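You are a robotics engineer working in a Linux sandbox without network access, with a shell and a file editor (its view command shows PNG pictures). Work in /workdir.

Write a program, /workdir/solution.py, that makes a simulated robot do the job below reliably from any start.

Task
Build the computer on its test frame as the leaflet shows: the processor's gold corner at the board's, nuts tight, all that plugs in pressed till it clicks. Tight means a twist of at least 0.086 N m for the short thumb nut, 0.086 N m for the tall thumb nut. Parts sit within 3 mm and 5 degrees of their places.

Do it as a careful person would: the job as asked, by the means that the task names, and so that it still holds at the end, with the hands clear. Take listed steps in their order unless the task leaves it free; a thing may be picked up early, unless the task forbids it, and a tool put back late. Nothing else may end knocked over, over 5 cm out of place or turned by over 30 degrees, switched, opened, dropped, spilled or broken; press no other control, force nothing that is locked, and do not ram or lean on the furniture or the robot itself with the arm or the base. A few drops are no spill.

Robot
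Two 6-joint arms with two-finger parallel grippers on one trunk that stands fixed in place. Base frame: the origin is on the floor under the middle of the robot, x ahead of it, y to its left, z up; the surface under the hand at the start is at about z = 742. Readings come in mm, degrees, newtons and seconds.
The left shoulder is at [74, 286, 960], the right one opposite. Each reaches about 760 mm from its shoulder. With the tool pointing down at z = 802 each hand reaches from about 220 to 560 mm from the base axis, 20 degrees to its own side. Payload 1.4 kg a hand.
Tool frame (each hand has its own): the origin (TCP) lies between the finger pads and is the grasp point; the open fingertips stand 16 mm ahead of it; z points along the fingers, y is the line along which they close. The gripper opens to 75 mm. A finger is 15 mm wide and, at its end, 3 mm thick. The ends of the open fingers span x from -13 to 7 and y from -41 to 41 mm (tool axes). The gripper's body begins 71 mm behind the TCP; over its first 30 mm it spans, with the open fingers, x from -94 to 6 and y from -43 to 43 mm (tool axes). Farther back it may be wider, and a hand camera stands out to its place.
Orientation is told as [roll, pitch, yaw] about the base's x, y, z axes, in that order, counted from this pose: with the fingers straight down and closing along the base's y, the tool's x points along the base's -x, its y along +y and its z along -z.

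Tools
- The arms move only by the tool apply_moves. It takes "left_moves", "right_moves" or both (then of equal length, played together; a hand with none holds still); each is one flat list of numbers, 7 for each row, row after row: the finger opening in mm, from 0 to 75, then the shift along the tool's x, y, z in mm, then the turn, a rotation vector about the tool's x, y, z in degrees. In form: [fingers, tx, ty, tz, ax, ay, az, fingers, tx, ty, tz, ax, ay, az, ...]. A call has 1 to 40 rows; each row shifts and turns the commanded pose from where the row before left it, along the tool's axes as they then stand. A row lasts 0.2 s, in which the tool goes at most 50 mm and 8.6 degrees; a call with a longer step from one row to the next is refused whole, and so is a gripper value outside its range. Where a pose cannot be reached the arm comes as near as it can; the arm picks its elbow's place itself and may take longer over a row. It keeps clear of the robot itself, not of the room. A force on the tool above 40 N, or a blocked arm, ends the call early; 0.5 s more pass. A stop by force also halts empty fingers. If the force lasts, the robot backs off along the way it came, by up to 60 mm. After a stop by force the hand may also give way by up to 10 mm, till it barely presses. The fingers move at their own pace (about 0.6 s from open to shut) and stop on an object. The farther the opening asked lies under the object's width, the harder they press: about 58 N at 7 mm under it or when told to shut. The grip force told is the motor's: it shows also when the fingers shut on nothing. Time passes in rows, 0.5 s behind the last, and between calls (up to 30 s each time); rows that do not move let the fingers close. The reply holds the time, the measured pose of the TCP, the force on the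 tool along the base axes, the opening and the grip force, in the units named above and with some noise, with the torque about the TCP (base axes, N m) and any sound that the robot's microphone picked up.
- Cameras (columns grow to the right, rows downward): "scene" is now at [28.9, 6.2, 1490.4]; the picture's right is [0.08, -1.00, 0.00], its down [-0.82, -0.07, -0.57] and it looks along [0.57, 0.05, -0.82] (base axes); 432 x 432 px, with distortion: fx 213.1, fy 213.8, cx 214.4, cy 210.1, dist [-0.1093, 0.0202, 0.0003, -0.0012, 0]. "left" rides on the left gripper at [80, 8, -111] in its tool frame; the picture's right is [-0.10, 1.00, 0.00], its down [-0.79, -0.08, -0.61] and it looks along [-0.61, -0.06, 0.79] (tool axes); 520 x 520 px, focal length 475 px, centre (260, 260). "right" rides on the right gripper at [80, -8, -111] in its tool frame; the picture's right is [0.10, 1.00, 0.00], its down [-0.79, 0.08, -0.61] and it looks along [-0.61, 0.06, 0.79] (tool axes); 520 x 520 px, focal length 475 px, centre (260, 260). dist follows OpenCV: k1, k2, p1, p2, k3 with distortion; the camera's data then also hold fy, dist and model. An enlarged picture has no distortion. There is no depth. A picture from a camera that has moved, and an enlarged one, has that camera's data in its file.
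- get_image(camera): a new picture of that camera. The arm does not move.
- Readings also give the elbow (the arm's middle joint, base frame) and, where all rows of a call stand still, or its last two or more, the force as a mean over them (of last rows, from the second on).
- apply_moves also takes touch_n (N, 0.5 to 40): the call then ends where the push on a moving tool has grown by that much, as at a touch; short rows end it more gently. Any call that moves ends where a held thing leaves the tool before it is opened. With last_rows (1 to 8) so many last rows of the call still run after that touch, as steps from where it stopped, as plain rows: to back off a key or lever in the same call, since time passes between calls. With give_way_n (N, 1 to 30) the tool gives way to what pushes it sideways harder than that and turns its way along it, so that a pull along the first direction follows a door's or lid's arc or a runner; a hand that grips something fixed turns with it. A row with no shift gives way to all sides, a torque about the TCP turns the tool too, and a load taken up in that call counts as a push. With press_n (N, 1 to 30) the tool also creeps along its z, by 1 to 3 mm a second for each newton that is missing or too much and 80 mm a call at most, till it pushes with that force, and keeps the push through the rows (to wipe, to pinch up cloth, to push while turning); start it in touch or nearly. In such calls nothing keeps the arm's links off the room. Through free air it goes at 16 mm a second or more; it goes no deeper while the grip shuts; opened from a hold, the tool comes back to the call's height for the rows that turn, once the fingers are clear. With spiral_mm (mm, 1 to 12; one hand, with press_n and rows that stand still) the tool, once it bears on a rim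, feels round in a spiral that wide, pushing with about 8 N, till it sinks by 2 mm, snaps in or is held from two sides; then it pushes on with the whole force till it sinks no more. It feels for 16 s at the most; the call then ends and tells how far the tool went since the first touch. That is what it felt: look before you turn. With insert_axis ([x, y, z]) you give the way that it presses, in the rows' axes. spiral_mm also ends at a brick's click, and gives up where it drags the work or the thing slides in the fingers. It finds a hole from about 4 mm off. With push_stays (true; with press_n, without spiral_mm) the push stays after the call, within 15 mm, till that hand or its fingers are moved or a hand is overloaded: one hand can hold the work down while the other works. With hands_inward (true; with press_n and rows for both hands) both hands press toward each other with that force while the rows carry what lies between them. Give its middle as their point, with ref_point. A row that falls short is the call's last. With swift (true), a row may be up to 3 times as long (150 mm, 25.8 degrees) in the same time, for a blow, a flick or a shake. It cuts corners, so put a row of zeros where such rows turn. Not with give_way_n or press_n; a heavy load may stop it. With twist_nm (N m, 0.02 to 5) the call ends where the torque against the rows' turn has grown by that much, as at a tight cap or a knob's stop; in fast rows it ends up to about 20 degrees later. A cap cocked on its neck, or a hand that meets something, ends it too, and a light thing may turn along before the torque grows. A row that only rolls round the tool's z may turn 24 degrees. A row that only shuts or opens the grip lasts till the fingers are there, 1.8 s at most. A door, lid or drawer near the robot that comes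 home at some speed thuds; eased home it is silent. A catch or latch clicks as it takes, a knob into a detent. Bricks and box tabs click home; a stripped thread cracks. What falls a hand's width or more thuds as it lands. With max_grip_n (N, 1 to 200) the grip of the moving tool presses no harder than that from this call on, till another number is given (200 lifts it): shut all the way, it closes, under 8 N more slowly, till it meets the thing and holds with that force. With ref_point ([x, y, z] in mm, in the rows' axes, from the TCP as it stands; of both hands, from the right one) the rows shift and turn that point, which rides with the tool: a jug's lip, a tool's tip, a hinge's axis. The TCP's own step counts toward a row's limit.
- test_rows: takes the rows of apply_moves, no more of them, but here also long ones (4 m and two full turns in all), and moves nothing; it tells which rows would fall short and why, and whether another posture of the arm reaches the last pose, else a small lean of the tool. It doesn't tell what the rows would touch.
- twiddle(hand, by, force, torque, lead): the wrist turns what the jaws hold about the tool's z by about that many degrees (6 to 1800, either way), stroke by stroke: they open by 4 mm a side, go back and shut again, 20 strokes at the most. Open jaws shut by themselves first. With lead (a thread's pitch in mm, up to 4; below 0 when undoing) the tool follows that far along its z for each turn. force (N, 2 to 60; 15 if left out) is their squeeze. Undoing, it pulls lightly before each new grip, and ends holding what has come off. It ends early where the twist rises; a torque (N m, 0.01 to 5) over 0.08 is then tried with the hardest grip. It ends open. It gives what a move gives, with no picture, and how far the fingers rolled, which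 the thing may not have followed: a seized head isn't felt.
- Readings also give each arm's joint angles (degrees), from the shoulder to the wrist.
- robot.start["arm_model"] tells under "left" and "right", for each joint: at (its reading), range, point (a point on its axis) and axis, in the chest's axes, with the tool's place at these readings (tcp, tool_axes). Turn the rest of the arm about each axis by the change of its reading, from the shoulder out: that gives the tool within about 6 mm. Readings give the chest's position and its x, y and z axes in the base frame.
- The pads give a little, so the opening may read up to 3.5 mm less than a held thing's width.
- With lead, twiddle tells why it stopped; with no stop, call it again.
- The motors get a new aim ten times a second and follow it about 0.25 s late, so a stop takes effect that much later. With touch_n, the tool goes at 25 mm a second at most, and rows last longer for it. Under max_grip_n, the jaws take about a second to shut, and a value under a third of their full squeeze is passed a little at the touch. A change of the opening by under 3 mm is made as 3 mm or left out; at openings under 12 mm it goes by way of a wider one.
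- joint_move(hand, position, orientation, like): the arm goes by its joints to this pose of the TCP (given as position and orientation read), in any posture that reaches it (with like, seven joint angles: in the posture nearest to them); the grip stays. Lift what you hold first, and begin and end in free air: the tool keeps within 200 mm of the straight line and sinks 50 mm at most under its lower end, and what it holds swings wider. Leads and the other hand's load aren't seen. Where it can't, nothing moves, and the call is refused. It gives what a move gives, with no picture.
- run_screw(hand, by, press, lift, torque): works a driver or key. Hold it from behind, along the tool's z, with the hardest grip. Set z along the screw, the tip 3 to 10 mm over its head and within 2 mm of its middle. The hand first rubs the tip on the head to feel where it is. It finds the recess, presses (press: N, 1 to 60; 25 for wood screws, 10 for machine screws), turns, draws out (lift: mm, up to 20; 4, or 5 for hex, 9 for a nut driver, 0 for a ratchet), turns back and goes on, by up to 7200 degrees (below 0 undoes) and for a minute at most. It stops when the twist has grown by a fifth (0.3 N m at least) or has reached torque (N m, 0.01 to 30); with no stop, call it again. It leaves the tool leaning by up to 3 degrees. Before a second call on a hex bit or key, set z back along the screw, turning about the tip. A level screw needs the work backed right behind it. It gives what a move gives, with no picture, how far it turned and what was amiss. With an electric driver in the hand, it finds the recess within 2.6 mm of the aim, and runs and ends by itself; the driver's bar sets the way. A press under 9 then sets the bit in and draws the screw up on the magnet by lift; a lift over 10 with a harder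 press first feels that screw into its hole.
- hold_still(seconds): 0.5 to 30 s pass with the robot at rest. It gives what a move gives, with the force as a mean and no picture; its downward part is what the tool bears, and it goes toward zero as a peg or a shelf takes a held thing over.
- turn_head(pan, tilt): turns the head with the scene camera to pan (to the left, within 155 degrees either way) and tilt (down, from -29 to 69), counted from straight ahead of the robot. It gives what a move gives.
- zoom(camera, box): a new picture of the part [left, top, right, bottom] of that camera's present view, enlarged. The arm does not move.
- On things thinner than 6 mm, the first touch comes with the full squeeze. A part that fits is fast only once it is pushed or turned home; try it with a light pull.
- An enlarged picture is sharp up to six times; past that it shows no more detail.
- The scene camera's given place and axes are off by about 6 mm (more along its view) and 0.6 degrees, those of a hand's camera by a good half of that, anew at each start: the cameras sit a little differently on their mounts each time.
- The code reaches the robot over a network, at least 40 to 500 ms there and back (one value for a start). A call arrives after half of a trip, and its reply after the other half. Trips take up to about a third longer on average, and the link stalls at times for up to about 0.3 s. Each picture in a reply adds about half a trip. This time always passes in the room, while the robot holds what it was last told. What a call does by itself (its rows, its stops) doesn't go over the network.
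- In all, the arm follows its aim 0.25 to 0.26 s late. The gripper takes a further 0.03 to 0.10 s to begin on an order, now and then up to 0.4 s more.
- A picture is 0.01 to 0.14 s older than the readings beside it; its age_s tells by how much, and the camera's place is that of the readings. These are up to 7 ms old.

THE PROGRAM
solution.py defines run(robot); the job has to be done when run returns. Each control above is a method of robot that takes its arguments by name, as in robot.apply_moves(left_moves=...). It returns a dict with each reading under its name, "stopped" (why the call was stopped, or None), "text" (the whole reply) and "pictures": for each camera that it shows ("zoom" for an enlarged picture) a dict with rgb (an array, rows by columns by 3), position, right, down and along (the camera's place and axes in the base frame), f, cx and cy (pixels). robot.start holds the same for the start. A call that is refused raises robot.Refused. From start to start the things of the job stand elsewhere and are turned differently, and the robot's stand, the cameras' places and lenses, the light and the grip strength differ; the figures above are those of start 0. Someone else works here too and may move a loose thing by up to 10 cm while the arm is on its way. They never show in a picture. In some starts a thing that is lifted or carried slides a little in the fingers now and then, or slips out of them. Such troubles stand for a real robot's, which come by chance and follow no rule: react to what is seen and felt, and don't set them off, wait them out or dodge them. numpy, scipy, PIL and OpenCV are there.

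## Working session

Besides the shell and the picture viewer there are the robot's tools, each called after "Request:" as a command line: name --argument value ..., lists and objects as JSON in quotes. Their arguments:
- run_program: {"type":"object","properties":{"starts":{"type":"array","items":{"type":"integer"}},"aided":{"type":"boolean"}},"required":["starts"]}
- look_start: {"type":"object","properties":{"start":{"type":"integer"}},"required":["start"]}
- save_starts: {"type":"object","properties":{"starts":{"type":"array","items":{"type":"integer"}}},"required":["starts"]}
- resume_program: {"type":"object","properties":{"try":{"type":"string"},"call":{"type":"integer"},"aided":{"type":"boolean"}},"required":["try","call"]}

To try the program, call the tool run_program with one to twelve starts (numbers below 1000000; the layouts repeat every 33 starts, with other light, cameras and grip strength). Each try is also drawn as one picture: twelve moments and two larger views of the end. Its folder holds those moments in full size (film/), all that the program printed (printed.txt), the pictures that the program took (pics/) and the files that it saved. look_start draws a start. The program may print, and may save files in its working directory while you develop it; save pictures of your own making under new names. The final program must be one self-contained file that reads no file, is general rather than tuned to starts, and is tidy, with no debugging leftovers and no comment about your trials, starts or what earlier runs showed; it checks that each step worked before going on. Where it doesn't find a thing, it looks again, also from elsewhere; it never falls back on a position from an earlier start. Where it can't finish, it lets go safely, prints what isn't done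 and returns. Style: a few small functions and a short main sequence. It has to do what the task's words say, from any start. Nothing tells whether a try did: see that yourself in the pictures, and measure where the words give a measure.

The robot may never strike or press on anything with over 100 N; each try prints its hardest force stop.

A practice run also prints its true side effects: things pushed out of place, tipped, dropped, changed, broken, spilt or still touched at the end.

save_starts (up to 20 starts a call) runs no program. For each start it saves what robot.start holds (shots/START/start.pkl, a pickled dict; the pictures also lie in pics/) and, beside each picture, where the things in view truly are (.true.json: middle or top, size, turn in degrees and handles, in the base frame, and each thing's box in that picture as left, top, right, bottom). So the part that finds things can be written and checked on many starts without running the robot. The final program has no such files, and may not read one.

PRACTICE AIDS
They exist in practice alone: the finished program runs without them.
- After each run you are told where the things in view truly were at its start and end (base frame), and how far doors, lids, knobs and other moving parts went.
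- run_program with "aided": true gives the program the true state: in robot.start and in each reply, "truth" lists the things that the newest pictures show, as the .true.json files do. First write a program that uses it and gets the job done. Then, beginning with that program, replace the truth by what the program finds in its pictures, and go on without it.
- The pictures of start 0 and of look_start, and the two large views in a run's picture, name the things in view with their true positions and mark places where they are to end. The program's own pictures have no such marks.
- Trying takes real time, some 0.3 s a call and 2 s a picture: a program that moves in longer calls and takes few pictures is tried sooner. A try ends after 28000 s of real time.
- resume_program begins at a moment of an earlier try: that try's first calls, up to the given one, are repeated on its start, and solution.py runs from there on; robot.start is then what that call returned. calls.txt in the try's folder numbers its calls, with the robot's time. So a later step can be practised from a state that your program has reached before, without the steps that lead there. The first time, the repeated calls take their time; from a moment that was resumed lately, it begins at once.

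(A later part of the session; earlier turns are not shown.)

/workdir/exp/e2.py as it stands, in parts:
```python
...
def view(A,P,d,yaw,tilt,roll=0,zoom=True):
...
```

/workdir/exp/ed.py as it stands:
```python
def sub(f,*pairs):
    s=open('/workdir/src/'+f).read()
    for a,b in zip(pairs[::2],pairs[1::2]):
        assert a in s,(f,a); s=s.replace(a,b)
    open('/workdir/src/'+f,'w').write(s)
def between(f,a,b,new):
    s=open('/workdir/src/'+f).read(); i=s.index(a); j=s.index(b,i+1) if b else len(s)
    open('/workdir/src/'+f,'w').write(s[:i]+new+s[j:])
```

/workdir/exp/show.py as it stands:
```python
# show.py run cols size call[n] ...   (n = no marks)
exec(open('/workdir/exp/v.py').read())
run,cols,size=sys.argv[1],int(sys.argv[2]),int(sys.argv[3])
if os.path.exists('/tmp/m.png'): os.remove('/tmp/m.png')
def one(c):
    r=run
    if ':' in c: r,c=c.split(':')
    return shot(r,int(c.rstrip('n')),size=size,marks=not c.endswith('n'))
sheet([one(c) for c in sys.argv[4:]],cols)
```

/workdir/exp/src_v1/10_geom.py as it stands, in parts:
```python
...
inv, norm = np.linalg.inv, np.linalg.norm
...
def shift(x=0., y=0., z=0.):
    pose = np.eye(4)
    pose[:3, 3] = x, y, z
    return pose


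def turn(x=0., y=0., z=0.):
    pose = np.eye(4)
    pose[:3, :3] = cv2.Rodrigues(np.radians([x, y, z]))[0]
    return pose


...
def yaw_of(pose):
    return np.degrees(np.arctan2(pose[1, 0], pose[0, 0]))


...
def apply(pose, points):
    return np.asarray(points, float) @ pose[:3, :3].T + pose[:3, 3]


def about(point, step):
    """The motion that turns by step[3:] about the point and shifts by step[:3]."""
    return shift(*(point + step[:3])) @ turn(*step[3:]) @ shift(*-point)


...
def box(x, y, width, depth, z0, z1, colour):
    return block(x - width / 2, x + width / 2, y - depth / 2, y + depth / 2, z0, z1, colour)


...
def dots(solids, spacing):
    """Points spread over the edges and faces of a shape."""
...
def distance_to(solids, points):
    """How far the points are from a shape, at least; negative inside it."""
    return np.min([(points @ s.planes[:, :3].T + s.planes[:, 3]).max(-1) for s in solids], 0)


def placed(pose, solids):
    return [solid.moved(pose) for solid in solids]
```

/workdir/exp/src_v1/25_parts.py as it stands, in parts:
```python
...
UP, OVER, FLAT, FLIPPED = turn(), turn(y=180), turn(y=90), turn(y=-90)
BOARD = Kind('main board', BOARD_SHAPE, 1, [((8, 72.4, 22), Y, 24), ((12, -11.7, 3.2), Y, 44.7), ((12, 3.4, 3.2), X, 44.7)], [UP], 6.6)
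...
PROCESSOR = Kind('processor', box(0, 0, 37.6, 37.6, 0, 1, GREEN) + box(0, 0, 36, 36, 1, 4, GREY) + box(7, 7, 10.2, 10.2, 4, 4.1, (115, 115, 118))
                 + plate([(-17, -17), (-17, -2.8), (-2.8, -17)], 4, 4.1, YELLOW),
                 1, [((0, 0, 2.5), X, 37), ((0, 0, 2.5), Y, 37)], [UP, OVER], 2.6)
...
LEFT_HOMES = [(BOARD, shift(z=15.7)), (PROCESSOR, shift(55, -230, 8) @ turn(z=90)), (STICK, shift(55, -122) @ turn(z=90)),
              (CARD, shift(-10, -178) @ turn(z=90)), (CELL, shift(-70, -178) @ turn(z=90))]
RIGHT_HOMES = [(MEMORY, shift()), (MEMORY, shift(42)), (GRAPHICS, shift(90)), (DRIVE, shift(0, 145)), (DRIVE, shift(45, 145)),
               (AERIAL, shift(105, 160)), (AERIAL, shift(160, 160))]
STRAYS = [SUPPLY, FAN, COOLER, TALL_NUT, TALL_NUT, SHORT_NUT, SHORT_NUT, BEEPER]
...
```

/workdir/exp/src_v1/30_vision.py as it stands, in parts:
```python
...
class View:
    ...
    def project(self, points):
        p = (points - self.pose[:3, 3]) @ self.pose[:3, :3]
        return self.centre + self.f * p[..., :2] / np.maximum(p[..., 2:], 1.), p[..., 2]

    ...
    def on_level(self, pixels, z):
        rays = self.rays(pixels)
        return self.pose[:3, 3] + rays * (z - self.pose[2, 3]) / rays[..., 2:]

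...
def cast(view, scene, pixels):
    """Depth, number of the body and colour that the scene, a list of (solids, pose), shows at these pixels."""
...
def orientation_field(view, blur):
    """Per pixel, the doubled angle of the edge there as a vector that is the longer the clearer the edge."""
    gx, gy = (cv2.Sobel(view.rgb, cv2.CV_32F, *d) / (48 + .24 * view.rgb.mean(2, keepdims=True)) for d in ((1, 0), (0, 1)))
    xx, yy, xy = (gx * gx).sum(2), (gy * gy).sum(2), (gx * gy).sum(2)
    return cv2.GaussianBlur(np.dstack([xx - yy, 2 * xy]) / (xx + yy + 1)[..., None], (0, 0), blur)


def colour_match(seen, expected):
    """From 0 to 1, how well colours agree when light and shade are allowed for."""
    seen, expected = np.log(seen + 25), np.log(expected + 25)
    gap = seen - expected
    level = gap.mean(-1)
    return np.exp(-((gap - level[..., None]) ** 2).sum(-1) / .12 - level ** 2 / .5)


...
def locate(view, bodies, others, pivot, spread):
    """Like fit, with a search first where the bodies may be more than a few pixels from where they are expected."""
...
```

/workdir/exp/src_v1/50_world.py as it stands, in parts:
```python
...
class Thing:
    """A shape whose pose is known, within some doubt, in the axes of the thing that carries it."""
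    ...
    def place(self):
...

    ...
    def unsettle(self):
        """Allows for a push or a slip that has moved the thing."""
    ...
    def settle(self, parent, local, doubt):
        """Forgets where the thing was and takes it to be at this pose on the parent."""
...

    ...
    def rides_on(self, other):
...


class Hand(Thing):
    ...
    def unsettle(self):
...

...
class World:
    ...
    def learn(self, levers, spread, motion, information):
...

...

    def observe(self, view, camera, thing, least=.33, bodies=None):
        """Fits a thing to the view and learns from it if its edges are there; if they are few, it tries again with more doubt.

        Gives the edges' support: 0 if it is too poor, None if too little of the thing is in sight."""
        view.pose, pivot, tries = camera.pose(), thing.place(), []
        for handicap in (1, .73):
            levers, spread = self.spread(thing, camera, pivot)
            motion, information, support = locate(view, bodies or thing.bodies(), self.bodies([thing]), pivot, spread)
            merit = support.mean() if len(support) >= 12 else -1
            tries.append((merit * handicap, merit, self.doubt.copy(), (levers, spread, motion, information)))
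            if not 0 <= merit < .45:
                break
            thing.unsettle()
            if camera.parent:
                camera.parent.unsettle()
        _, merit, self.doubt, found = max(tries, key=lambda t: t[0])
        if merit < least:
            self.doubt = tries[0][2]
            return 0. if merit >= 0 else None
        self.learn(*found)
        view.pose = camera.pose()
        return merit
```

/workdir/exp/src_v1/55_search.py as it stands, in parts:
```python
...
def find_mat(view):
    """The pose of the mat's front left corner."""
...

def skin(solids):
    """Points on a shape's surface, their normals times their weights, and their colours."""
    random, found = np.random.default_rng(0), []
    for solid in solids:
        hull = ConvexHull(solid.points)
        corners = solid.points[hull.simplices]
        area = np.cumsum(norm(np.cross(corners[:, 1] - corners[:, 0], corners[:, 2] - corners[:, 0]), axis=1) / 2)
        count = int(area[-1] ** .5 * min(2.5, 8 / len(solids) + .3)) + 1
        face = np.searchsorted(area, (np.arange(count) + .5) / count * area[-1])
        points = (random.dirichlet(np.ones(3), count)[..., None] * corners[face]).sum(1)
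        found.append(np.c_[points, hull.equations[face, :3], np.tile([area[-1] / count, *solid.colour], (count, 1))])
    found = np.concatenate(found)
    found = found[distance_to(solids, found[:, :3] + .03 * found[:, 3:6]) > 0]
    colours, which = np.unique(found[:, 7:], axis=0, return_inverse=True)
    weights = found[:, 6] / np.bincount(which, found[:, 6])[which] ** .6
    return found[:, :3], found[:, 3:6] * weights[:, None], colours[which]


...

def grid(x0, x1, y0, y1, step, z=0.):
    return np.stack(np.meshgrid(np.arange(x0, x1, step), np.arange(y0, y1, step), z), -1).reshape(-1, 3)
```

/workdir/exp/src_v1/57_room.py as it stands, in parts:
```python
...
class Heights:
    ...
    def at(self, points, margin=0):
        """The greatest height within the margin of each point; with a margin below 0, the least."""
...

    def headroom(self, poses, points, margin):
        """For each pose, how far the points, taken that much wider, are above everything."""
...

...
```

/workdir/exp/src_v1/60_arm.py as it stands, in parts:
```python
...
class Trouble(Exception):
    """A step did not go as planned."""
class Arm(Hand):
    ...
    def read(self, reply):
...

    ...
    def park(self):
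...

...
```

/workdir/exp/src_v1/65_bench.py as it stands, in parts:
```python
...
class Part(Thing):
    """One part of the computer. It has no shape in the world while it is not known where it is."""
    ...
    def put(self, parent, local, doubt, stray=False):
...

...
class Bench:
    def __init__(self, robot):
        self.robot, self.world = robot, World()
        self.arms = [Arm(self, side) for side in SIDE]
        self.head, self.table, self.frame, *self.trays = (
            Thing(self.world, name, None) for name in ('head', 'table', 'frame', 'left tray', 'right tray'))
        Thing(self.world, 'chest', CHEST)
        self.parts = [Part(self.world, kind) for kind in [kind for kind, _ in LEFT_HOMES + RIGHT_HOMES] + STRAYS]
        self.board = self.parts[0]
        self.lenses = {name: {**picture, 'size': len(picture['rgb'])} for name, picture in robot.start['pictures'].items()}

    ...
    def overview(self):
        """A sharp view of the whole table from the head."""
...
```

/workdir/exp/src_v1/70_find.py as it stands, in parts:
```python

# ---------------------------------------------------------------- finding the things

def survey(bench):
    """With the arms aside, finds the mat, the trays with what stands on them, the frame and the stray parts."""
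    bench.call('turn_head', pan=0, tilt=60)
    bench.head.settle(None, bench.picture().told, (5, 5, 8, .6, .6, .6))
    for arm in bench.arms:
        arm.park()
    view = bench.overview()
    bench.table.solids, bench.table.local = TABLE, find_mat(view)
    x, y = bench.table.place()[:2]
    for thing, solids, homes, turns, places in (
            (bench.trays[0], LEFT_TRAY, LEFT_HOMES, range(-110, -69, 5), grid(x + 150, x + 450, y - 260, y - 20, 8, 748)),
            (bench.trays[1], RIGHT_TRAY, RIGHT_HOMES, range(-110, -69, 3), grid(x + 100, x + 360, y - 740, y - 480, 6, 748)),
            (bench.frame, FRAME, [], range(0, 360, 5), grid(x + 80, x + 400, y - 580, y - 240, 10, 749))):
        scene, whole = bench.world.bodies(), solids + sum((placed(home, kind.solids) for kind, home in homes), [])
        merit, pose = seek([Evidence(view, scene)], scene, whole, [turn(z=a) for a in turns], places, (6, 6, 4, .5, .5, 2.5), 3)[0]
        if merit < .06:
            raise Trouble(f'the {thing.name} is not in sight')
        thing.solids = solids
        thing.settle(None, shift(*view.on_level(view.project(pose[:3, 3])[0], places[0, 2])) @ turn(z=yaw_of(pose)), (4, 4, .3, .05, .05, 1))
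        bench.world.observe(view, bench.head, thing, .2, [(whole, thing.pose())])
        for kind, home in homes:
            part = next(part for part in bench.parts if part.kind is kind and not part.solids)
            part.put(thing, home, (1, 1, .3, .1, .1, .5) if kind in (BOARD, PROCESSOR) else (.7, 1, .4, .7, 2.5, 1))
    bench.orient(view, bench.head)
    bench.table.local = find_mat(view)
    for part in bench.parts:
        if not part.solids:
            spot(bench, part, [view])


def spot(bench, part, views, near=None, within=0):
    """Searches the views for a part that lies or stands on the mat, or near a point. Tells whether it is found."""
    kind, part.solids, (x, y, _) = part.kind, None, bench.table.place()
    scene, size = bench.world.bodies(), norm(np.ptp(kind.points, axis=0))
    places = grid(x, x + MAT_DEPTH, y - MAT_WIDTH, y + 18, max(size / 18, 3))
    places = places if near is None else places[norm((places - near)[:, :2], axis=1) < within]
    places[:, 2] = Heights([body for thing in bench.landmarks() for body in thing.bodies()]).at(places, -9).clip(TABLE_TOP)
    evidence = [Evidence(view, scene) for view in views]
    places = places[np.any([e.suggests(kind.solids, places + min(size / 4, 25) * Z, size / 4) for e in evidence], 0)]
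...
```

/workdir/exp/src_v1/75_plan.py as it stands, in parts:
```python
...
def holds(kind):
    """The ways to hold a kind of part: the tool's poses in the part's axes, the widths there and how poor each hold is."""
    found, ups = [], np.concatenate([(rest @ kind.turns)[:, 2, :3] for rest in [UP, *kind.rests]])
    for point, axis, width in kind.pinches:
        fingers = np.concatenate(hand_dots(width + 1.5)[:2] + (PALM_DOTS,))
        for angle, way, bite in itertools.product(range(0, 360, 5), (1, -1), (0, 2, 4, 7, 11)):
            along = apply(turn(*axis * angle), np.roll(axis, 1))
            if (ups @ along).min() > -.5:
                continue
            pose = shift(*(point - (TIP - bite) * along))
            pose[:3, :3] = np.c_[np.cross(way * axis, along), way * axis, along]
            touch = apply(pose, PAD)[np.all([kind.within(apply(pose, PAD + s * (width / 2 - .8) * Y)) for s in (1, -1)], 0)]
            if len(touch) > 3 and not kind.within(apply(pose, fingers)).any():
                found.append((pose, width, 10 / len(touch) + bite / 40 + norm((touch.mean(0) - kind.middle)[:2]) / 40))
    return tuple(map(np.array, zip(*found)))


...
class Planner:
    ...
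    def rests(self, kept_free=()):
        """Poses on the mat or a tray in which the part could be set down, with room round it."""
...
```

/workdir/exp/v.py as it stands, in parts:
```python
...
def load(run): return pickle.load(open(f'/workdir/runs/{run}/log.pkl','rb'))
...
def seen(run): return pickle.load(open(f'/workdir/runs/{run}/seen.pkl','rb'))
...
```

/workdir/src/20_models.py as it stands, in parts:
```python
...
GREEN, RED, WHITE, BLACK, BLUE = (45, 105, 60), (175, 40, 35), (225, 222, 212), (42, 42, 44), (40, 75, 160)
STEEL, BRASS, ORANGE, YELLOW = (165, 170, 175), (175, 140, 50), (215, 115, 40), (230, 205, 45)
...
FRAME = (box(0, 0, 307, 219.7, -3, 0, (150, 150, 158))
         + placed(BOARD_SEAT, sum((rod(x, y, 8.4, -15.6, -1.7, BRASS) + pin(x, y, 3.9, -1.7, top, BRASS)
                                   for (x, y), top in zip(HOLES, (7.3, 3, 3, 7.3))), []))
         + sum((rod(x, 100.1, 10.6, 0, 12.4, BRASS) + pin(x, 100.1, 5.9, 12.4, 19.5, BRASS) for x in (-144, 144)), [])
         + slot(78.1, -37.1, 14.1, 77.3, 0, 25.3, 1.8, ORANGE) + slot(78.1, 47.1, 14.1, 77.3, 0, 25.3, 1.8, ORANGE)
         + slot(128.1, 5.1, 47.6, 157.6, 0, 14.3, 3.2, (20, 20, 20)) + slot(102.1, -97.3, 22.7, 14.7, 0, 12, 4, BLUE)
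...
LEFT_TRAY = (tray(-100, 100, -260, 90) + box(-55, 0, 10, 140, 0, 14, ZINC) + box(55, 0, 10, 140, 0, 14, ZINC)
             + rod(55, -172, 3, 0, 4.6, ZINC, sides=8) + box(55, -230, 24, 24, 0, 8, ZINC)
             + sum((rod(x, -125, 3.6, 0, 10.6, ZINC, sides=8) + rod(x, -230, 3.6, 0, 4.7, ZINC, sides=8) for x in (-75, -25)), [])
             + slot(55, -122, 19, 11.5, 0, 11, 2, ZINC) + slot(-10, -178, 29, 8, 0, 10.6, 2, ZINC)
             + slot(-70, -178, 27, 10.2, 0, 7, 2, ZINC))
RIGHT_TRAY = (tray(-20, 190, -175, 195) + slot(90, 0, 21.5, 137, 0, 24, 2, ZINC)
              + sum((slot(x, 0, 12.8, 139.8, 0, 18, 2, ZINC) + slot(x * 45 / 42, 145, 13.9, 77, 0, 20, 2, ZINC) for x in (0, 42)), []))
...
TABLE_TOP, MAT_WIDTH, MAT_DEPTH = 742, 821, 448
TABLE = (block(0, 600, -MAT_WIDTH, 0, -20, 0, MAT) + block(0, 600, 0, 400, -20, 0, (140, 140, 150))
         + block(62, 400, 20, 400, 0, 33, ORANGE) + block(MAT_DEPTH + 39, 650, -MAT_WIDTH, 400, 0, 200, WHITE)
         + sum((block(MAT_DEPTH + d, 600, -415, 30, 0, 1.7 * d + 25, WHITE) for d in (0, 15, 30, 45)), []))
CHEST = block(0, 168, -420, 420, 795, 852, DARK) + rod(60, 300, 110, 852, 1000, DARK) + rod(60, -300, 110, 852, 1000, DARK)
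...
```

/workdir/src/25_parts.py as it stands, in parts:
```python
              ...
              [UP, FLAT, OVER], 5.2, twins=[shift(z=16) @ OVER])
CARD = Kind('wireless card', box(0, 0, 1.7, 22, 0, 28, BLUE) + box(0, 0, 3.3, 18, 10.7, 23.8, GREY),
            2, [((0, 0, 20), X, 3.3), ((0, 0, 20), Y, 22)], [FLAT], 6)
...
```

```bash
cd /workdir; python - <<'E'
import pickle,numpy as np,collections
for s in (0,4,7,9):
    S=pickle.load(open(f'runs/021_start{s}/seen.pkl','rb'))['seen']; d=collections.defaultdict(list)
    for e in S: d[e['name']].append(e['support'])
    print('==',s,' | '.join('%s n%d N%d Z%d %.2f/%.2f'%(k[:9],len(v),sum(x is None for x in v),sum(x==0 for x in v),*np.percentile([x for x in v if x] or [0],[10,50])) for k,v in d.items()))
E
```

```text
== 0 left tray n193 N2 Z7 0.41/0.58 | right tra n160 N0 Z2 0.44/0.54 | frame n361 N26 Z23 0.38/0.51 | main boar n353 N0 Z28 0.39/0.47 | left n6 N0 Z0 0.37/0.42 | right n6 N0 Z0 0.37/0.43 | short thu n36 N0 Z4 0.39/0.53 | processor n11 N0 Z3 0.44/0.52 | beeper n93 N0 Z43 0.43/0.57 | wireless  n10 N0 Z5 0.35/0.38 | coin cell n8 N0 Z0 0.51/0.56 | memory mo n26 N0 Z0 0.37/0.47 | finned co n14 N0 Z0 0.39/0.46 | tall thum n31 N0 Z4 0.39/0.51 | cooler fa n14 N0 Z8 0.35/0.36 | graphics  n13 N0 Z3 0.37/0.52 | solid sta n26 N0 Z0 0.42/0.58 | boot stic n8 N0 Z0 0.38/0.43 | aerial n27 N0 Z0 0.51/0.58
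== 4 left tray n165 N10 Z3 0.48/0.61 | right tra n149 N1 Z0 0.47/0.58 | frame n287 N25 Z20 0.41/0.55 | main boar n288 N0 Z13 0.39/0.52 | right n6 N0 Z0 0.57/0.59 | beeper n38 N0 Z0 0.40/0.46 | left n6 N0 Z0 0.48/0.51 | short thu n31 N0 Z0 0.40/0.56 | processor n11 N0 Z0 0.40/0.47 | wireless  n15 N0 Z1 0.35/0.53 | coin cell n15 N0 Z1 0.46/0.57 | memory mo n26 N0 Z0 0.43/0.52 | finned co n14 N0 Z0 0.47/0.51 | tall thum n32 N0 Z0 0.45/0.52 | cooler fa n16 N0 Z7 0.36/0.40 | graphics  n13 N0 Z2 0.40/0.49 | solid sta n28 N0 Z2 0.50/0.57 | boot stic n9 N0 Z1 0.37/0.52
== 7 left tray n71 N0 Z0 0.47/0.57 | right tra n54 N0 Z0 0.45/0.53 | frame n125 N0 Z2 0.39/0.54 | main boar n125 N0 Z4 0.42/0.50 | left n6 N0 Z0 0.46/0.51 | right n6 N0 Z0 0.55/0.57 | short thu n52 N0 Z4 0.40/0.53 | processor n3 N0 Z0 0.57/0.57 | beeper n21 N0 Z3 0.41/0.55 | wireless  n8 N0 Z3 0.38/0.46 | coin cell n20 N0 Z0 0.44/0.51
== 9 left tray n246 N2 Z12 0.44/0.55 | right tra n253 N1 Z26 0.40/0.52 | frame n371 N7 Z12 0.40/0.51 | main boar n367 N0 Z5 0.42/0.52 | right n6 N0 Z0 0.50/0.55 | cooler fa n19 N0 Z8 0.40/0.44 | left n6 N0 Z0 0.47/0.53 | short thu n35 N0 Z2 0.49/0.56 | processor n3 N0 Z0 0.63/0.64 | beeper n21 N0 Z1 0.46/0.59 | wireless  n15 N0 Z2 0.38/0.49 | coin cell n13 N0 Z0 0.44/0.55 | memory mo n26 N0 Z0 0.40/0.51 | finned co n4 N0 Z0 0.37/0.38 | tall thum n50 N0 Z4 0.40/0.49 | graphics  n13 N0 Z2 0.44/0.58 | solid sta n18 N0 Z0 0.49/0.59 | boot stic n8 N0 Z0 0.42/0.45 | aerial n26 N1 Z2 0.44/0.54
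```

```bash
cd /workdir; for s in 0 4; do grep "~.*\(cooler fan\|wireless\|processor\)" runs/021_start$s/trace.txt | awk '{printf "%s:%s:%s ",$4,substr($5,1,4),($6+0>0||$6=="0.0")?$6:$7}'; echo; done
```

```text
431:proc:0.68 433:proc:0.61 435:proc:0.6 442:proc:0.0 443:proc:0.46 445:proc:0.0 446:proc:0.43 448:proc:0.0 449:proc:0.46 453:proc:0.44 454:proc:0.57 689:wire:0.55 691:wire:0.38 693:wire:0.37 698:wire:0.34 700:wire:0.0 703:wire:0.0 705:wire:0.0 707:wire:0.0 711:wire:0.0 715:wire:0.46 1431:cool:0.34 1434:cool:0.36 1436:cool:0.36 1439:cool:0.0 1446:cool:0.48 1447:cool:0.0 1449:cool:0.37 1450:cool:0.0 1452:cool:0.0 1453:cool:0.0 1459:cool:0.0 1460:cool:0.0 1464:cool:0.35 1465:cool:0.0 
371:proc:0.63 373:proc:0.62 375:proc:0.57 382:proc:0.4 383:proc:0.44 385:proc:0.37 386:proc:0.47 389:proc:0.44 390:proc:0.52 394:proc:0.45 395:proc:0.51 468:wire:0.57 470:wire:0.41 472:wire:0.42 482:wire:0.67 483:wire:0.38 485:wire:0.56 486:wire:0.35 488:wire:0.63 489:wire:0.35 491:wire:0.62 492:wire:0.0 497:wire:0.66 498:wire:0.34 502:wire:0.52 503:wire:0.54 1217:cool:0.38 1220:cool:0.46 1222:cool:0.47 1224:cool:0.47 1231:cool:0.48 1232:cool:0.0 1234:cool:0.36 1235:cool:0.0 1237:cool:0.35 1238:cool:0.0 1240:cool:0.0 1241:cool:0.0 1247:cool:0.38 1248:cool:0.0 1252:cool:0.4 1253:cool:0.0 
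```

```bash
cd /workdir; rm -f /tmp/m.png; python exp/show.py 021_start0 4 330 1434n 1447n 1446n 1447 700n 703n 703 442n
```

```text
(no output)
```

View /tmp/m.png

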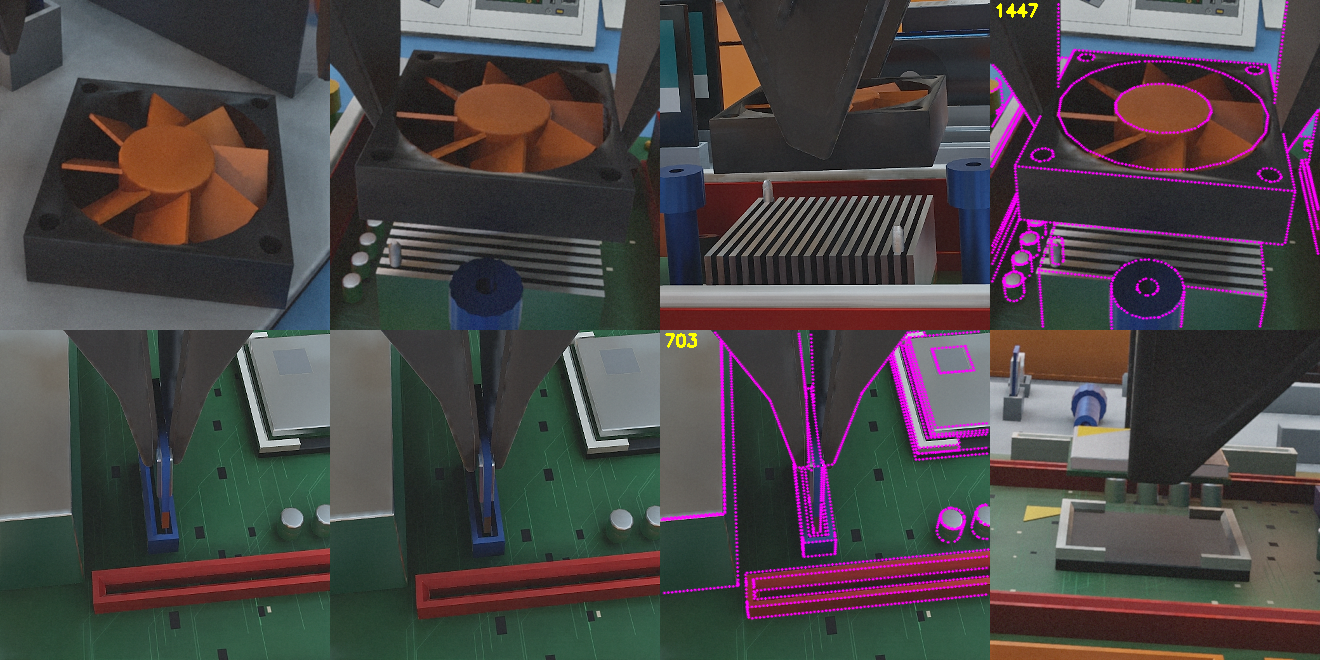

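```bash
cd /workdir; rm -f /tmp/m.png; python exp/show.py 021_start4 3 300 482n 482 021_start0:1446 
```

```text
(no output)
```

View /tmp/m.png

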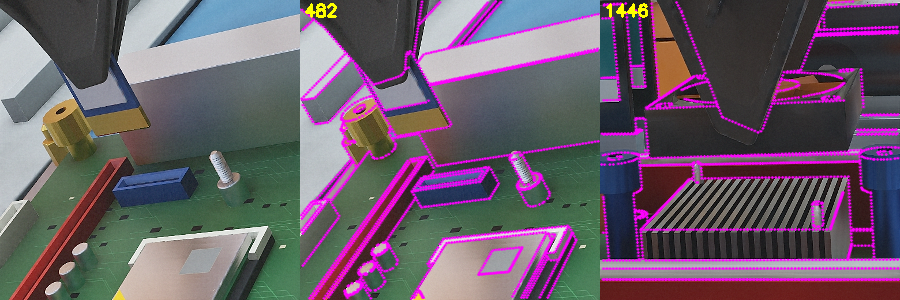

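```bash
cd /workdir; python - <<'E'
exec(open('exp/ed.py').read())
sub('25_parts.py',"box(0, 0, 1.7, 22, 0, 28, BLUE) + box","box(0, 0, 1.7, 22, 0, 7, BRASS) + box(0, 0, 1.7, 22, 7, 28, BLUE) + box")
sub('75_plan.py',"10 / len(touch) + bite / 40","10 / len(touch) + 100 / len(touch) ** 2 + bite / 40")
between('50_world.py','    def observe(self',None,'''    def observe(self, view, camera, thing, whole=None, bodies=None):
        """Fits a thing, with all that rides on it or on the whole, to the view and learns from it if the edges are there.

        If they are few, it tries again with more doubt. Gives their support: 0 if it is too poor, None if too little is in sight."""
        group = [other for other in self.things if other.rides_on(whole or thing)]
        bodies = bodies or [body for other in group for body in other.bodies()]
        view.pose, best = camera.pose(), (0, self.doubt.copy(), None)
        for least, handicap in ((.24, 1), (.42, .73)):
            levers, spread = self.spread(thing, camera, thing.place())
            motion, information, support = locate(view, bodies, self.bodies(group), thing.place(), spread)
            merit = support.mean() if len(support) >= 12 else None
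            if merit and merit > max(least, best[0] / handicap):
                best = merit, self.doubt.copy(), (levers, spread, motion, information)
            if merit is None or merit > .42:
                break
            thing.unsettle()
            if camera.parent:
                camera.parent.unsettle()
        _, self.doubt, found = best
        if not found:
            return merit and 0.
        self.learn(*found)
        view.pose = camera.pose()
        return best[0]
''')
between('55_search.py','def skin(solids):','def grid(','''class Looks:
    """A shape as points on its surface, with their normals, weights and colours, and points on its edges."""

    def __init__(self, solids):
        random, faces, seams = np.random.default_rng(0), [], []
        for solid in solids:
            hull = ConvexHull(solid.points)
            corners, ends = solid.points[hull.simplices], solid.points[solid.edges]
            area = np.cumsum(norm(np.cross(corners[:, 1] - corners[:, 0], corners[:, 2] - corners[:, 0]), axis=1) / 2)
            count = int(area[-1] ** .5 * min(2.5, 8 / len(solids) + .3)) + 1
            face = np.searchsorted(area, (np.arange(count) + .5) / count * area[-1])
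            points = (random.dirichlet(np.ones(3), count)[..., None] * corners[face]).sum(1)
            faces.append(np.c_[points, hull.equations[face, :3], np.tile([area[-1] / count, *solid.colour], (count, 1))])
            seams.append(np.c_[ends[:, 0], ends[:, 1] - ends[:, 0], solid.faces[:, 0], solid.faces[:, 1]])
        faces, seams = np.concatenate(faces), np.concatenate(seams)
        faces = random.permutation(faces[distance_to(solids, faces[:, :3] + .03 * faces[:, 3:6]) > 0])
        length = np.cumsum(norm(seams[:, 3:6], axis=1))
        seams = seams[np.searchsorted(length, np.linspace(0, length[-1], 400, endpoint=False))]
        seams[:, :3] += seams[:, 3:6] * (np.arange(400)[:, None] * .618 % 1)
        self.seams = np.float32(random.permutation(seams[distance_to(solids, seams[:, :3] + .05 * (seams[:, 6:9] + seams[:, 9:])) > 0])[:240])
        self.colours, self.which = np.unique(faces[:, 7:], axis=0, return_inverse=True)
        weights = faces[:, 6] / np.bincount(self.which, faces[:, 6])[self.which] ** .6
        self.points, self.normals = np.float32(faces[:, :3]), np.float32(faces[:, 3:6] * weights[:, None])
        self.solids, self.middle, self.size = solids, self.points.mean(0), norm(np.ptp(self.points, axis=0))


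class Evidence:
    """Tells how much better than the known scene a shape in some pose explains the colours and the edges in a view."""

    def __init__(self, view, scene):
        self.view, self.scene, self.maps = view, scene, {}
        pixels = np.stack(np.meshgrid(*(np.arange(0., n, 2) for n in view.size)), -1)
        self.depth, owner, colour = (v.reshape(*pixels.shape[:2], *v.shape[1:]) for v in cast(view, scene, pixels.reshape(-1, 2)))
        seen, self.mm = view.rgb[::2, ::2], view.f / np.median(self.depth[owner >= 0]) / 2
        light = (colour.sum(2) > 300) & (colour[..., 2] > 150) & (seen.sum(2) > 0)
        self.seen = seen * np.clip(np.median(colour[light].sum(1) / seen[light].sum(1)), .7, 1.7) if light.sum() > 99 else seen
        self.explained = np.where(seen.sum(2) == 0, 1, np.where(owner < 0, .5, colour_match(self.seen, colour)))
        known = cv2.morphologyEx(np.float32(colour), cv2.MORPH_GRADIENT, np.ones((3, 3))).max(2) > 15
        self.edges = orientation_field(view, 1.)[::2, ::2] * np.float32(1 - .8 * known)[..., None]

    def colours(self, looks):
        """For each colour of a shape, how well it suits each pixel: in itself and against the known scene, taken together."""
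        if looks not in self.maps:
            self.maps[looks] = np.float32([colour_match(self.seen, colour * .9) - BLEND * self.explained for colour in looks.colours])
        return self.maps[looks]

    def cells(self, local):
        """For points in the camera's axes, their cells in the maps and whether they are in sight."""
        u, v = ((self.view.centre[k] + self.view.f * local[k] / np.maximum(local[2], 1)) / 2 + .5 for k in (0, 1))
        inside = (u >= 0) & (v >= 0) & (u < self.depth.shape[1]) & (v < self.depth.shape[0])
        cells = np.int32(v * inside) * self.depth.shape[1] + np.int32(u * inside)
        return cells, inside & (local[2] < self.depth.ravel()[cells] + 4)

    def suggests(self, looks, points):
        """How much unexplained colour of the shape, and how many unexplained edges, there are round each point."""
        cells, seen = self.cells(apply(inv(self.view.pose), points + 8 * Z).T)
        odd = (self.colours(looks).max(0) - (1 - BLEND) * self.explained).clip(0) + norm(self.edges, axis=2)
        return seen * cv2.blur(odd, (int(looks.size / 3 * self.mm) + 1,) * 2).ravel()[cells]

    def score(self, looks, poses, blur, share=1.):
        """For each pose, sums for the colours and for the edges, blurred by so many mm, and their weights."""
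        poses = np.float32(inv(self.view.pose) @ poses)
        turns, places = poses[:, :3, :3].transpose(1, 0, 2), poses[:, :3, 3].T[..., None]
        eyes, count, seams = -(turns * places).sum(0), int(len(looks.points) * share), looks.seams[:int(len(looks.seams) * share)]

        def facing(points, normals):
            return eyes @ normals.T - (points * normals).sum(1)

        cells, seen = self.cells(turns @ looks.points[:count].T + places)
        weight = facing(looks.points[:count], looks.normals[:count]).clip(0) / norm(eyes, axis=1, keepdims=True)
        gain = self.colours(looks).reshape(len(looks.colours), -1)[looks.which[:count], cells]
        sums = [(gain * weight * seen).sum(1), (weight * (.4 + .6 * seen)).sum(1)]
        if blur not in self.maps:
            width = max(blur * self.mm, .5)
            self.maps[blur] = cv2.GaussianBlur(self.edges, (0, 0), width).reshape(-1, 2).T * np.float32(np.hypot(1, width))
        (x, y, z), (dx, dy, dz) = local, _ = turns @ seams[:, :3].T + places, turns @ seams[:, 3:6].T
        (cells, seen), a, b = self.cells(local), y * dz - z * dy, z * dx - x * dz
        first, second = facing(seams[:, :3], seams[:, 6:9]) > 0, facing(seams[:, :3], seams[:, 9:]) > 0
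        weight = (first != second) + np.float32(.5) * (first & ((seams[:, 6:9] * seams[:, 9:]).sum(1) < .7) & second)
        gain = ((self.maps[blur][0][cells] * (a * a - b * b) + self.maps[blur][1][cells] * 2 * a * b) / (a * a + b * b + 1e-3)).clip(-.3, .7)
        return np.array(sums + [(gain * weight * seen).sum(1), (weight * (.4 + .6 * seen)).sum(1)])


BLEND = .7


def rate(evidence, looks, poses, blur, share=1.):
    """For each pose, how well the colours and how well the edges speak for it in all the views."""
    sums = np.hstack([sum(e.score(looks, poses[k:k + 1000], blur, share) for e in evidence) for k in range(0, len(poses), 1000)])
    return sums[::2] / np.maximum(sums[1::2], 1e-6)


def jitter(random, poses, pivot, doubt):
    """The poses, each shifted and turned at random about a point of the shape."""
    steps, places = random.normal(size=(len(poses), 6)) * doubt, poses[:, :3, :3] @ pivot + poses[:, :3, 3]
    moved = poses.copy()
    moved[:, :3, :3] = Rotation.from_rotvec(steps[:, 3:], degrees=True).as_matrix() @ poses[:, :3, :3]
    moved[:, :3, 3] = places + steps[:, :3] - moved[:, :3, :3] @ pivot
    return moved


def distinct(poses, scores, looks, gap, count):
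    """The best poses, no two of which are alike."""
    poses = poses[np.argsort(-scores)[:3000]]
    marks, chosen = poses[:, :3, :3] @ (looks.middle + looks.size / 4 * np.r_[[Z, -Z]]).T + poses[:, :3, 3:], []
    while len(poses) and len(chosen) < count:
        chosen.append(poses[0])
        other = (norm(marks - marks[0], axis=1).max(1) > gap) | (abs(poses[:, :3, 0] @ poses[0, :3, 0]) < 1 - looks.angular)
        poses, marks = poses[other], marks[other]
    return np.array(chosen)


def seek(evidence, looks, poses, doubt, known=(), tries=6):
    """Improves the likeliest of many poses by trial, then fits them and the known ones to the edges. Gives (merit, pose), best first."""
    random, found = np.random.default_rng(0), []
    for level, (fine, count) in enumerate(((1, 150), (.6, 60), (.35, 25), (.2, tries))):
        scores = rate(evidence, looks, poses, fine * looks.size / 30, 1 if level else .35).sum(0)
        best = distinct(poses, scores, looks, looks.size / 12 + 2 * doubt[0] * (count == tries), count)
        poses = np.r_[best, jitter(random, np.repeat(best, 3000 // count, 0), looks.middle, fine * np.array(doubt))]
    for pose in [*known, *best]:
        spread, supports = np.diag(np.square(doubt)) / 4, []
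        for e in evidence:
            pivot = apply(pose, looks.middle)
            motion, information, support = locate(e.view, [(looks.solids, pose)], e.scene, pivot, spread)
            pose, spread = about(pivot, motion) @ pose, inv(information) + np.diag([.5] * 3 + [.1] * 3)
            supports += list(support)
        colours, edges = rate(evidence, looks, pose[None], looks.size / 100)[:, 0]
        found.append(((colours + edges) * sum(supports) / (len(supports) + 5), pose, colours, edges, sum(supports) / (len(supports) + 5)))
    return sorted(found, key=lambda f: -f[0])


''')
E
```

```text
(no output)
```

```bash
cd /workdir; python - <<'E'
exec(open('exp/ed.py').read())
sub('55_search.py',"    def __init__(self, solids):\n        random, faces","    def __init__(self, solids, folds=1):\n        random, faces",
"        self.solids, self.middle, self.size = solids, self.points.mean(0), norm(np.ptp(self.points, axis=0))",
"        self.solids, self.folds, self.size = solids, folds, norm(np.ptp(self.points, axis=0))\n        self.middle = np.r_[0, 0, self.points[:, 2].mean()] if folds > 1 else self.points.mean(0)",
"        other = (norm(marks - marks[0], axis=1).max(1) > gap) | (abs(poses[:, :3, 0] @ poses[0, :3, 0]) < 1 - looks.angular)\n",
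"        spin = abs(np.angle((poses[:, :3, 0] @ poses[0, :3, :2] @ [1, 1j]) ** looks.folds)) / looks.folds\n        other = np.maximum(norm(marks - marks[0], axis=1).max(1), spin * looks.size / 3) > gap\n")
open('src/70_find.py','w').write('''

# ---------------------------------------------------------------- finding the things

def survey(bench):
    """With the arms aside, finds the mat, the trays, the frame and every part whose place is not known."""
    for arm in bench.arms:
        arm.park()
    view = bench.overview()
    if not bench.table.solids:
        bench.table.solids, bench.table.local = TABLE, find_mat(view)
    x, y = bench.table.place()[:2]
    for thing, solids, turns, places in (
            (bench.trays[0], LEFT_TRAY, range(-110, -69, 4), grid(x + 130, x + 450, y - 280, y, 8, 748)),
            (bench.trays[1], RIGHT_TRAY, range(-110, -69, 4), grid(x + 80, x + 380, y - 760, y - 460, 8, 748)),
            (bench.frame, FRAME, range(0, 360, 6), grid(x + 80, x + 400, y - 580, y - 240, 12, 749))):
        if not (thing.solids and bench.world.observe(view, bench.head, thing)):
            place_anew(bench, view, thing, solids, np.array([shift(*p) @ turn(z=a) for p in places for a in turns]))
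    for part in bench.parts:
        if not part.solids:
            spot(bench, part, [view])


def place_anew(bench, view, thing, solids, poses):
    """Searches a view for a tray or the frame, with the parts on it."""
    riders = [part for part in bench.parts if part.rides_on(thing)]
    whole = solids + sum((placed(inv(thing.pose()) @ part.pose(), part.kind.solids) for part in riders), [])
    merit, pose = seek([Evidence(view, bench.world.bodies([thing, *riders]))], Looks(whole), poses, (9, 9, 3, .2, .2, 3), tries=3)[0][:2]
    if merit < .05:
        raise Trouble(f'the {thing.name} is not in sight')
    for part in riders:
        part.solids = part.kind.solids
    thing.solids = solids
    thing.settle(None, shift(*view.on_level(view.project(pose[:3, 3])[0], poses[0, 2, 3])) @ turn(z=yaw_of(pose)), (4, 4, .3, .05, .05, 1))
    bench.world.observe(view, bench.head, thing)


@functools.cache
def looks_of(kind):
    return Looks(kind.solids, len(kind.turns))


def scatter(kind, places, heights, leans):
    """Poses in which a part may have come to rest at these places, as on a level top or leaning by about one of the leans."""
    random, count = np.random.default_rng(0), len(places)
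    lean = random.normal(size=(count, 3)) * random.choice(leans, (count, 1))
    turns = Rotation.from_rotvec(lean, degrees=True) * Rotation.from_rotvec(random.uniform(0, 360, (count, 1)) * Z, degrees=True)
    poses = np.array([UP, *kind.rests, *kind.rests[1:2]])[random.integers(len(kind.rests[1:2] + kind.rests) + 1, size=count)]
    poses[:, :3, :3] = turns.as_matrix() @ poses[:, :3, :3]
    poses[:, :3, 3] = places - poses[:, :3, :3] @ kind.middle
    for half, margin in zip(np.array_split(poses, 2), (-4, 0)):
        half[:, 2, 3] -= heights.headroom(half, kind.dots[::len(kind.dots) // 50 + 1], margin)
    return poses


def spot(bench, part, views, near=None, within=0):
    """Searches the views for a part, on the whole table or near a point. Tells whether it is found."""
    kind, looks, (x, y, _) = part.kind, looks_of(part.kind), bench.table.place()
    known = [part.pose() @ twin for twin in (UP, *kind.twins)] * bool(part.solids)
    evidence = [Evidence(view, bench.world.bodies([part])) for view in views]
    heights = bench.heights(part, bench.chest, *bench.arms)
    places = grid(x - 15, x + MAT_DEPTH + 30, y - MAT_WIDTH, y + 25, 2)
    places = places if near is None else places[norm((places - near)[:, :2], axis=1) < within]
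    places[:, 2] = heights.at(places, -4)
    odds = sum(e.suggests(looks, places + min(kind.size / 5, 25) * Z) for e in evidence) ** 2 + 1e-6
    places = np.random.default_rng(0).choice(places, 30000, p=odds / odds.sum())
    poses = scatter(kind, places, heights, (0, 0, 0, 10) if near is None else (0, 8, 20, 40))
    found = seek(evidence, looks, poses, (*[kind.size / 25 + 1] * 3, 9, 9, 9), known)
    merit, pose = found[0][:2]
    if merit > .12:
        part.put(None, pose, (1.5, 1.5, 1.5, 3, 3, 3), stray=True)
    return merit > .12
''')
sub('65_bench.py',"""        Thing(self.world, 'chest', CHEST)
        self.parts = [Part(self.world, kind) for kind in [kind for kind, _ in LEFT_HOMES + RIGHT_HOMES] + STRAYS]
""","""        self.chest, self.parts, self.clicks = Thing(self.world, 'chest', CHEST), [], 0
        for tray, homes in zip(self.trays, (LEFT_HOMES, RIGHT_HOMES)):
            for kind, home in homes:
                self.parts.append(Part(self.world, kind))
                self.parts[-1].settle(tray, home, (1, 1, .3, .1, .1, .5) if kind in (BOARD, PROCESSOR) else (.7, 1, .4, .7, 2.5, 1))
                self.parts[-1].stray = False
        self.parts += [Part(self.world, kind) for kind in STRAYS]
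""")
E
cat > exp/cases.py <<'E'
# collects inspect view pairs from runs -> /workdir/exp/cases.pkl  (scene poses, views, truth)
exec(open('/workdir/exp/off.py').read())
import re
out=[]
for run in sys.argv[1:]:
    S=seen(run); byc={}
    for e in S['seen']: byc.setdefault(e['call'],[]).append(e)
    calls=[(int(l.split()[0]),l.split()[-1]) for l in open(f'/workdir/runs/{run}/calls.txt')]; name=dict(calls)
    steps=[(int(l.split()[0]),l.split(None,4)[4].strip()) for l in open(f'/workdir/runs/{run}/trace.txt') if ' STEP ' in l]
    for c,n in calls:
        if n=='zoom' and c not in byc and name.get(c-1)=='get_image' and name.get(c-2)=='apply_moves':
            d=next((k for k in range(c+2,c+6) if name.get(k)=='zoom' and name.get(k-1)=='get_image'),None)
            if d is None or (c-1) not in byc or (d-1) not in byc or (out and out[-1]['calls'][1]==c and out[-1]['run']==run): continue
            st=[s for s in steps if s[0]<=c]
            if not st: continue
            kind=st[-1][1]; cams=[byc[k-1][-1] for k in (c,d)]
            tr={}
            for k,t in S['truth'].get(kind,[]):
                if c-3<=k<=d+3: tr[tuple(t['centre'])]=t
            out.append(dict(run=run,calls=(c,d),kind=kind,cams=[e['camera'] for e in cams],hands=[e['hands'] for e in cams],poses=cams[1]['poses'],truth=list(tr.values())))
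pickle.dump(out,open('/workdir/exp/cases.pkl','wb'))
for i,o in enumerate(out): print(i,o['run'][4:],o['calls'],o['kind'][:10],[(t['centre'],t['tilt']) for t in o['truth']])
E
python exp/cases.py 021_start0 021_start4 021_start7 021_start9 | cut -c1-150
```

```text
0 start0 (88, 91) short thum [([274.0, 402.0, 752.0], 180), ([274.0, 283.0, 755.0], 90)]
1 start0 (226, 229) short thum [([495.0, 145.0, 774.0], 0), ([274.0, 402.0, 752.0], 180)]
2 start0 (489, 492) beeper []
3 start0 (821, 824) finned coo [([246.0, 104.0, 759.0], 0)]
4 start0 (864, 867) tall thumb [([427.0, 414.0, 752.0], 95), ([386.0, 284.0, 754.0], 85)]
5 start0 (1232, 1235) tall thumb [([427.0, 414.0, 752.0], 95), ([457.0, 57.0, 795.0], 0)]
6 start0 (1428, 1431) cooler fan [([298.0, -267.0, 755.0], 0)]
7 start0 (1508, 1511) power supp [([370.0, -347.0, 788.0], 0), ([370.0, -346.0, 788.0], 0)]
8 start0 (1527, 1530) power supp [([370.0, -346.0, 788.0], 0)]
9 start0 (1535, 1538) power supp [([370.0, -346.0, 788.0], 0)]
10 start0 (1543, 1546) power supp [([370.0, -346.0, 788.0], 0)]
11 start0 (1593, 1596) power supp [([370.0, -346.0, 788.0], 0)]
12 start0 (1601, 1604) power supp [([370.0, -346.0, 788.0], 0)]
13 start0 (1609, 1612) power supp [([370.0, -346.0, 788.0], 0)]
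14 start0 (1659, 1662) power supp [([370.0, -346.0, 788.0], 0)]
15 start0 (1667, 1670) power supp [([370.0, -346.0, 788.0], 0)]
16 start0 (1675, 1678) power supp [([370.0, -346.0, 788.0], 0)]
17 start0 (1725, 1728) power supp [([370.0, -346.0, 788.0], 0)]
18 start0 (1733, 1736) power supp [([370.0, -346.0, 788.0], 0)]
19 start0 (1741, 1744) power supp [([370.0, -346.0, 788.0], 0)]
20 start4 (106, 109) short thum [([346.0, 404.0, 750.0], 90), ([322.0, 272.0, 750.0], 90)]
21 start4 (258, 261) short thum [([509.0, 143.0, 774.0], 0), ([322.0, 272.0, 750.0], 90)]
22 start4 (621, 624) finned coo [([372.0, -214.0, 765.0], 0)]
23 start4 (641, 644) finned coo [([372.0, -214.0, 765.0], 0)]
24 start4 (653, 656) finned coo [([372.0, -214.0, 765.0], 0)]
25 start4 (665, 668) finned coo [([372.0, -214.0, 765.0], 0)]
26 start4 (722, 725) finned coo [([372.0, -214.0, 765.0], 0)]
27 start4 (732, 735) finned coo [([372.0, -214.0, 765.0], 0)]
28 start4 (776, 779) tall thumb [([511.0, 365.0, 769.0], 0), ([491.0, 289.0, 754.0], 85)]
29 start4 (1086, 1089) tall thumb [([475.0, 53.0, 795.0], 0), ([491.0, 289.0, 754.0], 85)]
30 start4 (1214, 1217) cooler fan []
31 start4 (1294, 1297) power supp [([561.0, -352.0, 788.0], 0)]
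32 start4 (1313, 1316) power supp [([561.0, -352.0, 788.0], 0)]
33 start4 (1321, 1324) power supp [([561.0, -352.0, 788.0], 0)]
34 start4 (1329, 1332) power supp [([561.0, -352.0, 788.0], 0)]
35 start4 (1379, 1382) power supp [([561.0, -352.0, 788.0], 0)]
36 start4 (1387, 1390) power supp [([561.0, -352.0, 788.0], 0)]
37 start4 (1439, 1442) power supp [([561.0, -352.0, 788.0], 0)]
38 start4 (1447, 1450) power supp [([561.0, -352.0, 788.0], 0)]
39 start4 (1499, 1502) power supp [([561.0, -352.0, 788.0], 0)]
40 start4 (1507, 1510) power supp [([561.0, -352.0, 788.0], 0)]
41 start7 (80, 83) short thum [([363.0, 346.0, 755.0], 90), ([266.0, 381.0, 750.0], 90)]
42 start7 (266, 269) short thum [([450.0, 132.0, 774.0], 0), ([363.0, 346.0, 755.0], 90)]
43 start7 (479, 482) processor [([340.0, 227.0, 758.0], 0)]
44 start7 (522, 525) processor [([340.0, 227.0, 758.0], 0)]
45 start7 (584, 587) processor [([340.0, 227.0, 758.0], 0)]
46 start7 (634, 637) beeper []
47 start9 (100, 103) short thum [([379.0, 358.0, 755.0], 90), ([328.0, 318.0, 750.0], 90)]
48 start9 (198, 201) short thum [([379.0, 358.0, 755.0], 90), ([501.0, 195.0, 755.0], 75)]
49 start9 (343, 346) processor [([402.0, 242.0, 757.0], 22)]
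50 start9 (370, 373) processor [([402.0, 242.0, 757.0], 22)]
51 start9 (416, 419) processor [([402.0, 242.0, 757.0], 22)]
52 start9 (475, 478) processor [([402.0, 242.0, 757.0], 22)]
53 start9 (521, 524) beeper [([470.0, 362.0, 754.0], 90)]
54 start9 (741, 744) finned coo [([358.0, -304.0, 765.0], 0)]
55 start9 (799, 802) finned coo [([358.0, -304.0, 765.0], 0)]
56 start9 (845, 848) finned coo [([354.0, -305.0, 765.0], 0)]
57 start9 (903, 906) finned coo [([354.0, -305.0, 765.0], 0)]
58 start9 (942, 945) tall thumb [([404.0, 419.0, 748.0], 85), ([499.0, 343.0, 754.0], 85)]
59 start9 (1278, 1281) tall thumb [([404.0, 419.0, 748.0], 85), ([467.0, 58.0, 795.0], 0)]
60 start9 (1290, 1293) tall thumb [([404.0, 419.0, 748.0], 85), ([467.0, 58.0, 795.0], 0)]
61 start9 (1302, 1305) tall thumb [([404.0, 419.0, 748.0], 85), ([467.0, 58.0, 795.0], 0)]
62 start9 (1550, 1553) power supp [([540.0, -353.0, 788.0], 0)]
63 start9 (1567, 1570) power supp [([540.0, -353.0, 788.0], 0)]
64 start9 (1575, 1578) power supp [([540.0, -353.0, 788.0], 0)]
65 start9 (1623, 1626) power supp [([540.0, -353.0, 788.0], 0)]
66 start9 (1631, 1634) power supp [([540.0, -353.0, 788.0], 0)]
67 start9 (1679, 1682) power supp [([540.0, -353.0, 788.0], 0)]
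68 start9 (1687, 1690) power supp [([540.0, -353.0, 788.0], 0)]
69 start9 (1735, 1738) power supp [([540.0, -353.0, 788.0], 0)]
70 start9 (1743, 1746) power supp [([540.0, -353.0, 788.0], 0)]
71 start9 (2033, 2036) aerial [([694.0, -287.0, 753.0], 91), ([685.0, -352.0, 802.0], 0)]
72 start9 (2115, 2120) aerial [([530.0, 175.0, 816.0], 0), ([673.0, -283.0, 802.0], 0), ([673.0, -284.0, 802.0], 1), ([671.0, -283.0, 802.0], 1), ([67
73 start9 (2138, 2141) aerial [([530.0, 175.0, 816.0], 0), ([677.0, -299.0, 802.0], 0)]
74 start9 (2160, 2163) aerial [([677.0, -299.0, 802.0], 0), ([530.0, 175.0, 816.0], 0)]
75 start9 (2172, 2175) aerial [([530.0, 175.0, 816.0], 0), ([677.0, -299.0, 802.0], 0)]
76 start9 (2213, 2218) aerial [([677.0, -299.0, 802.0], 0), ([680.0, -298.0, 802.0], 0)]
77 start9 (2228, 2231) aerial [([680.0, -298.0, 802.0], 0)]
78 start9 (2243, 2246) aerial [([530.0, 175.0, 816.0], 0)]
79 start9 (2255, 2258) aerial [([530.0, 175.0, 816.0], 0)]
80 start9 (2297, 2302) aerial [([681.0, -298.0, 802.0], 0), ([680.0, -297.0, 802.0], 1), ([680.0, -299.0, 802.0], 1), ([680.0, -298.0, 802.0], 0)]
81 start9 (2312, 2315) aerial [([680.0, -298.0, 802.0], 0), ([671.0, -362.0, 802.0], 2), ([671.0, -364.0, 802.0], 0)]
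82 start9 (2328, 2331) aerial [([671.0, -364.0, 802.0], 0), ([530.0, 175.0, 816.0], 0)]
83 start9 (2339, 2342) aerial [([530.0, 175.0, 816.0], 0)]
```

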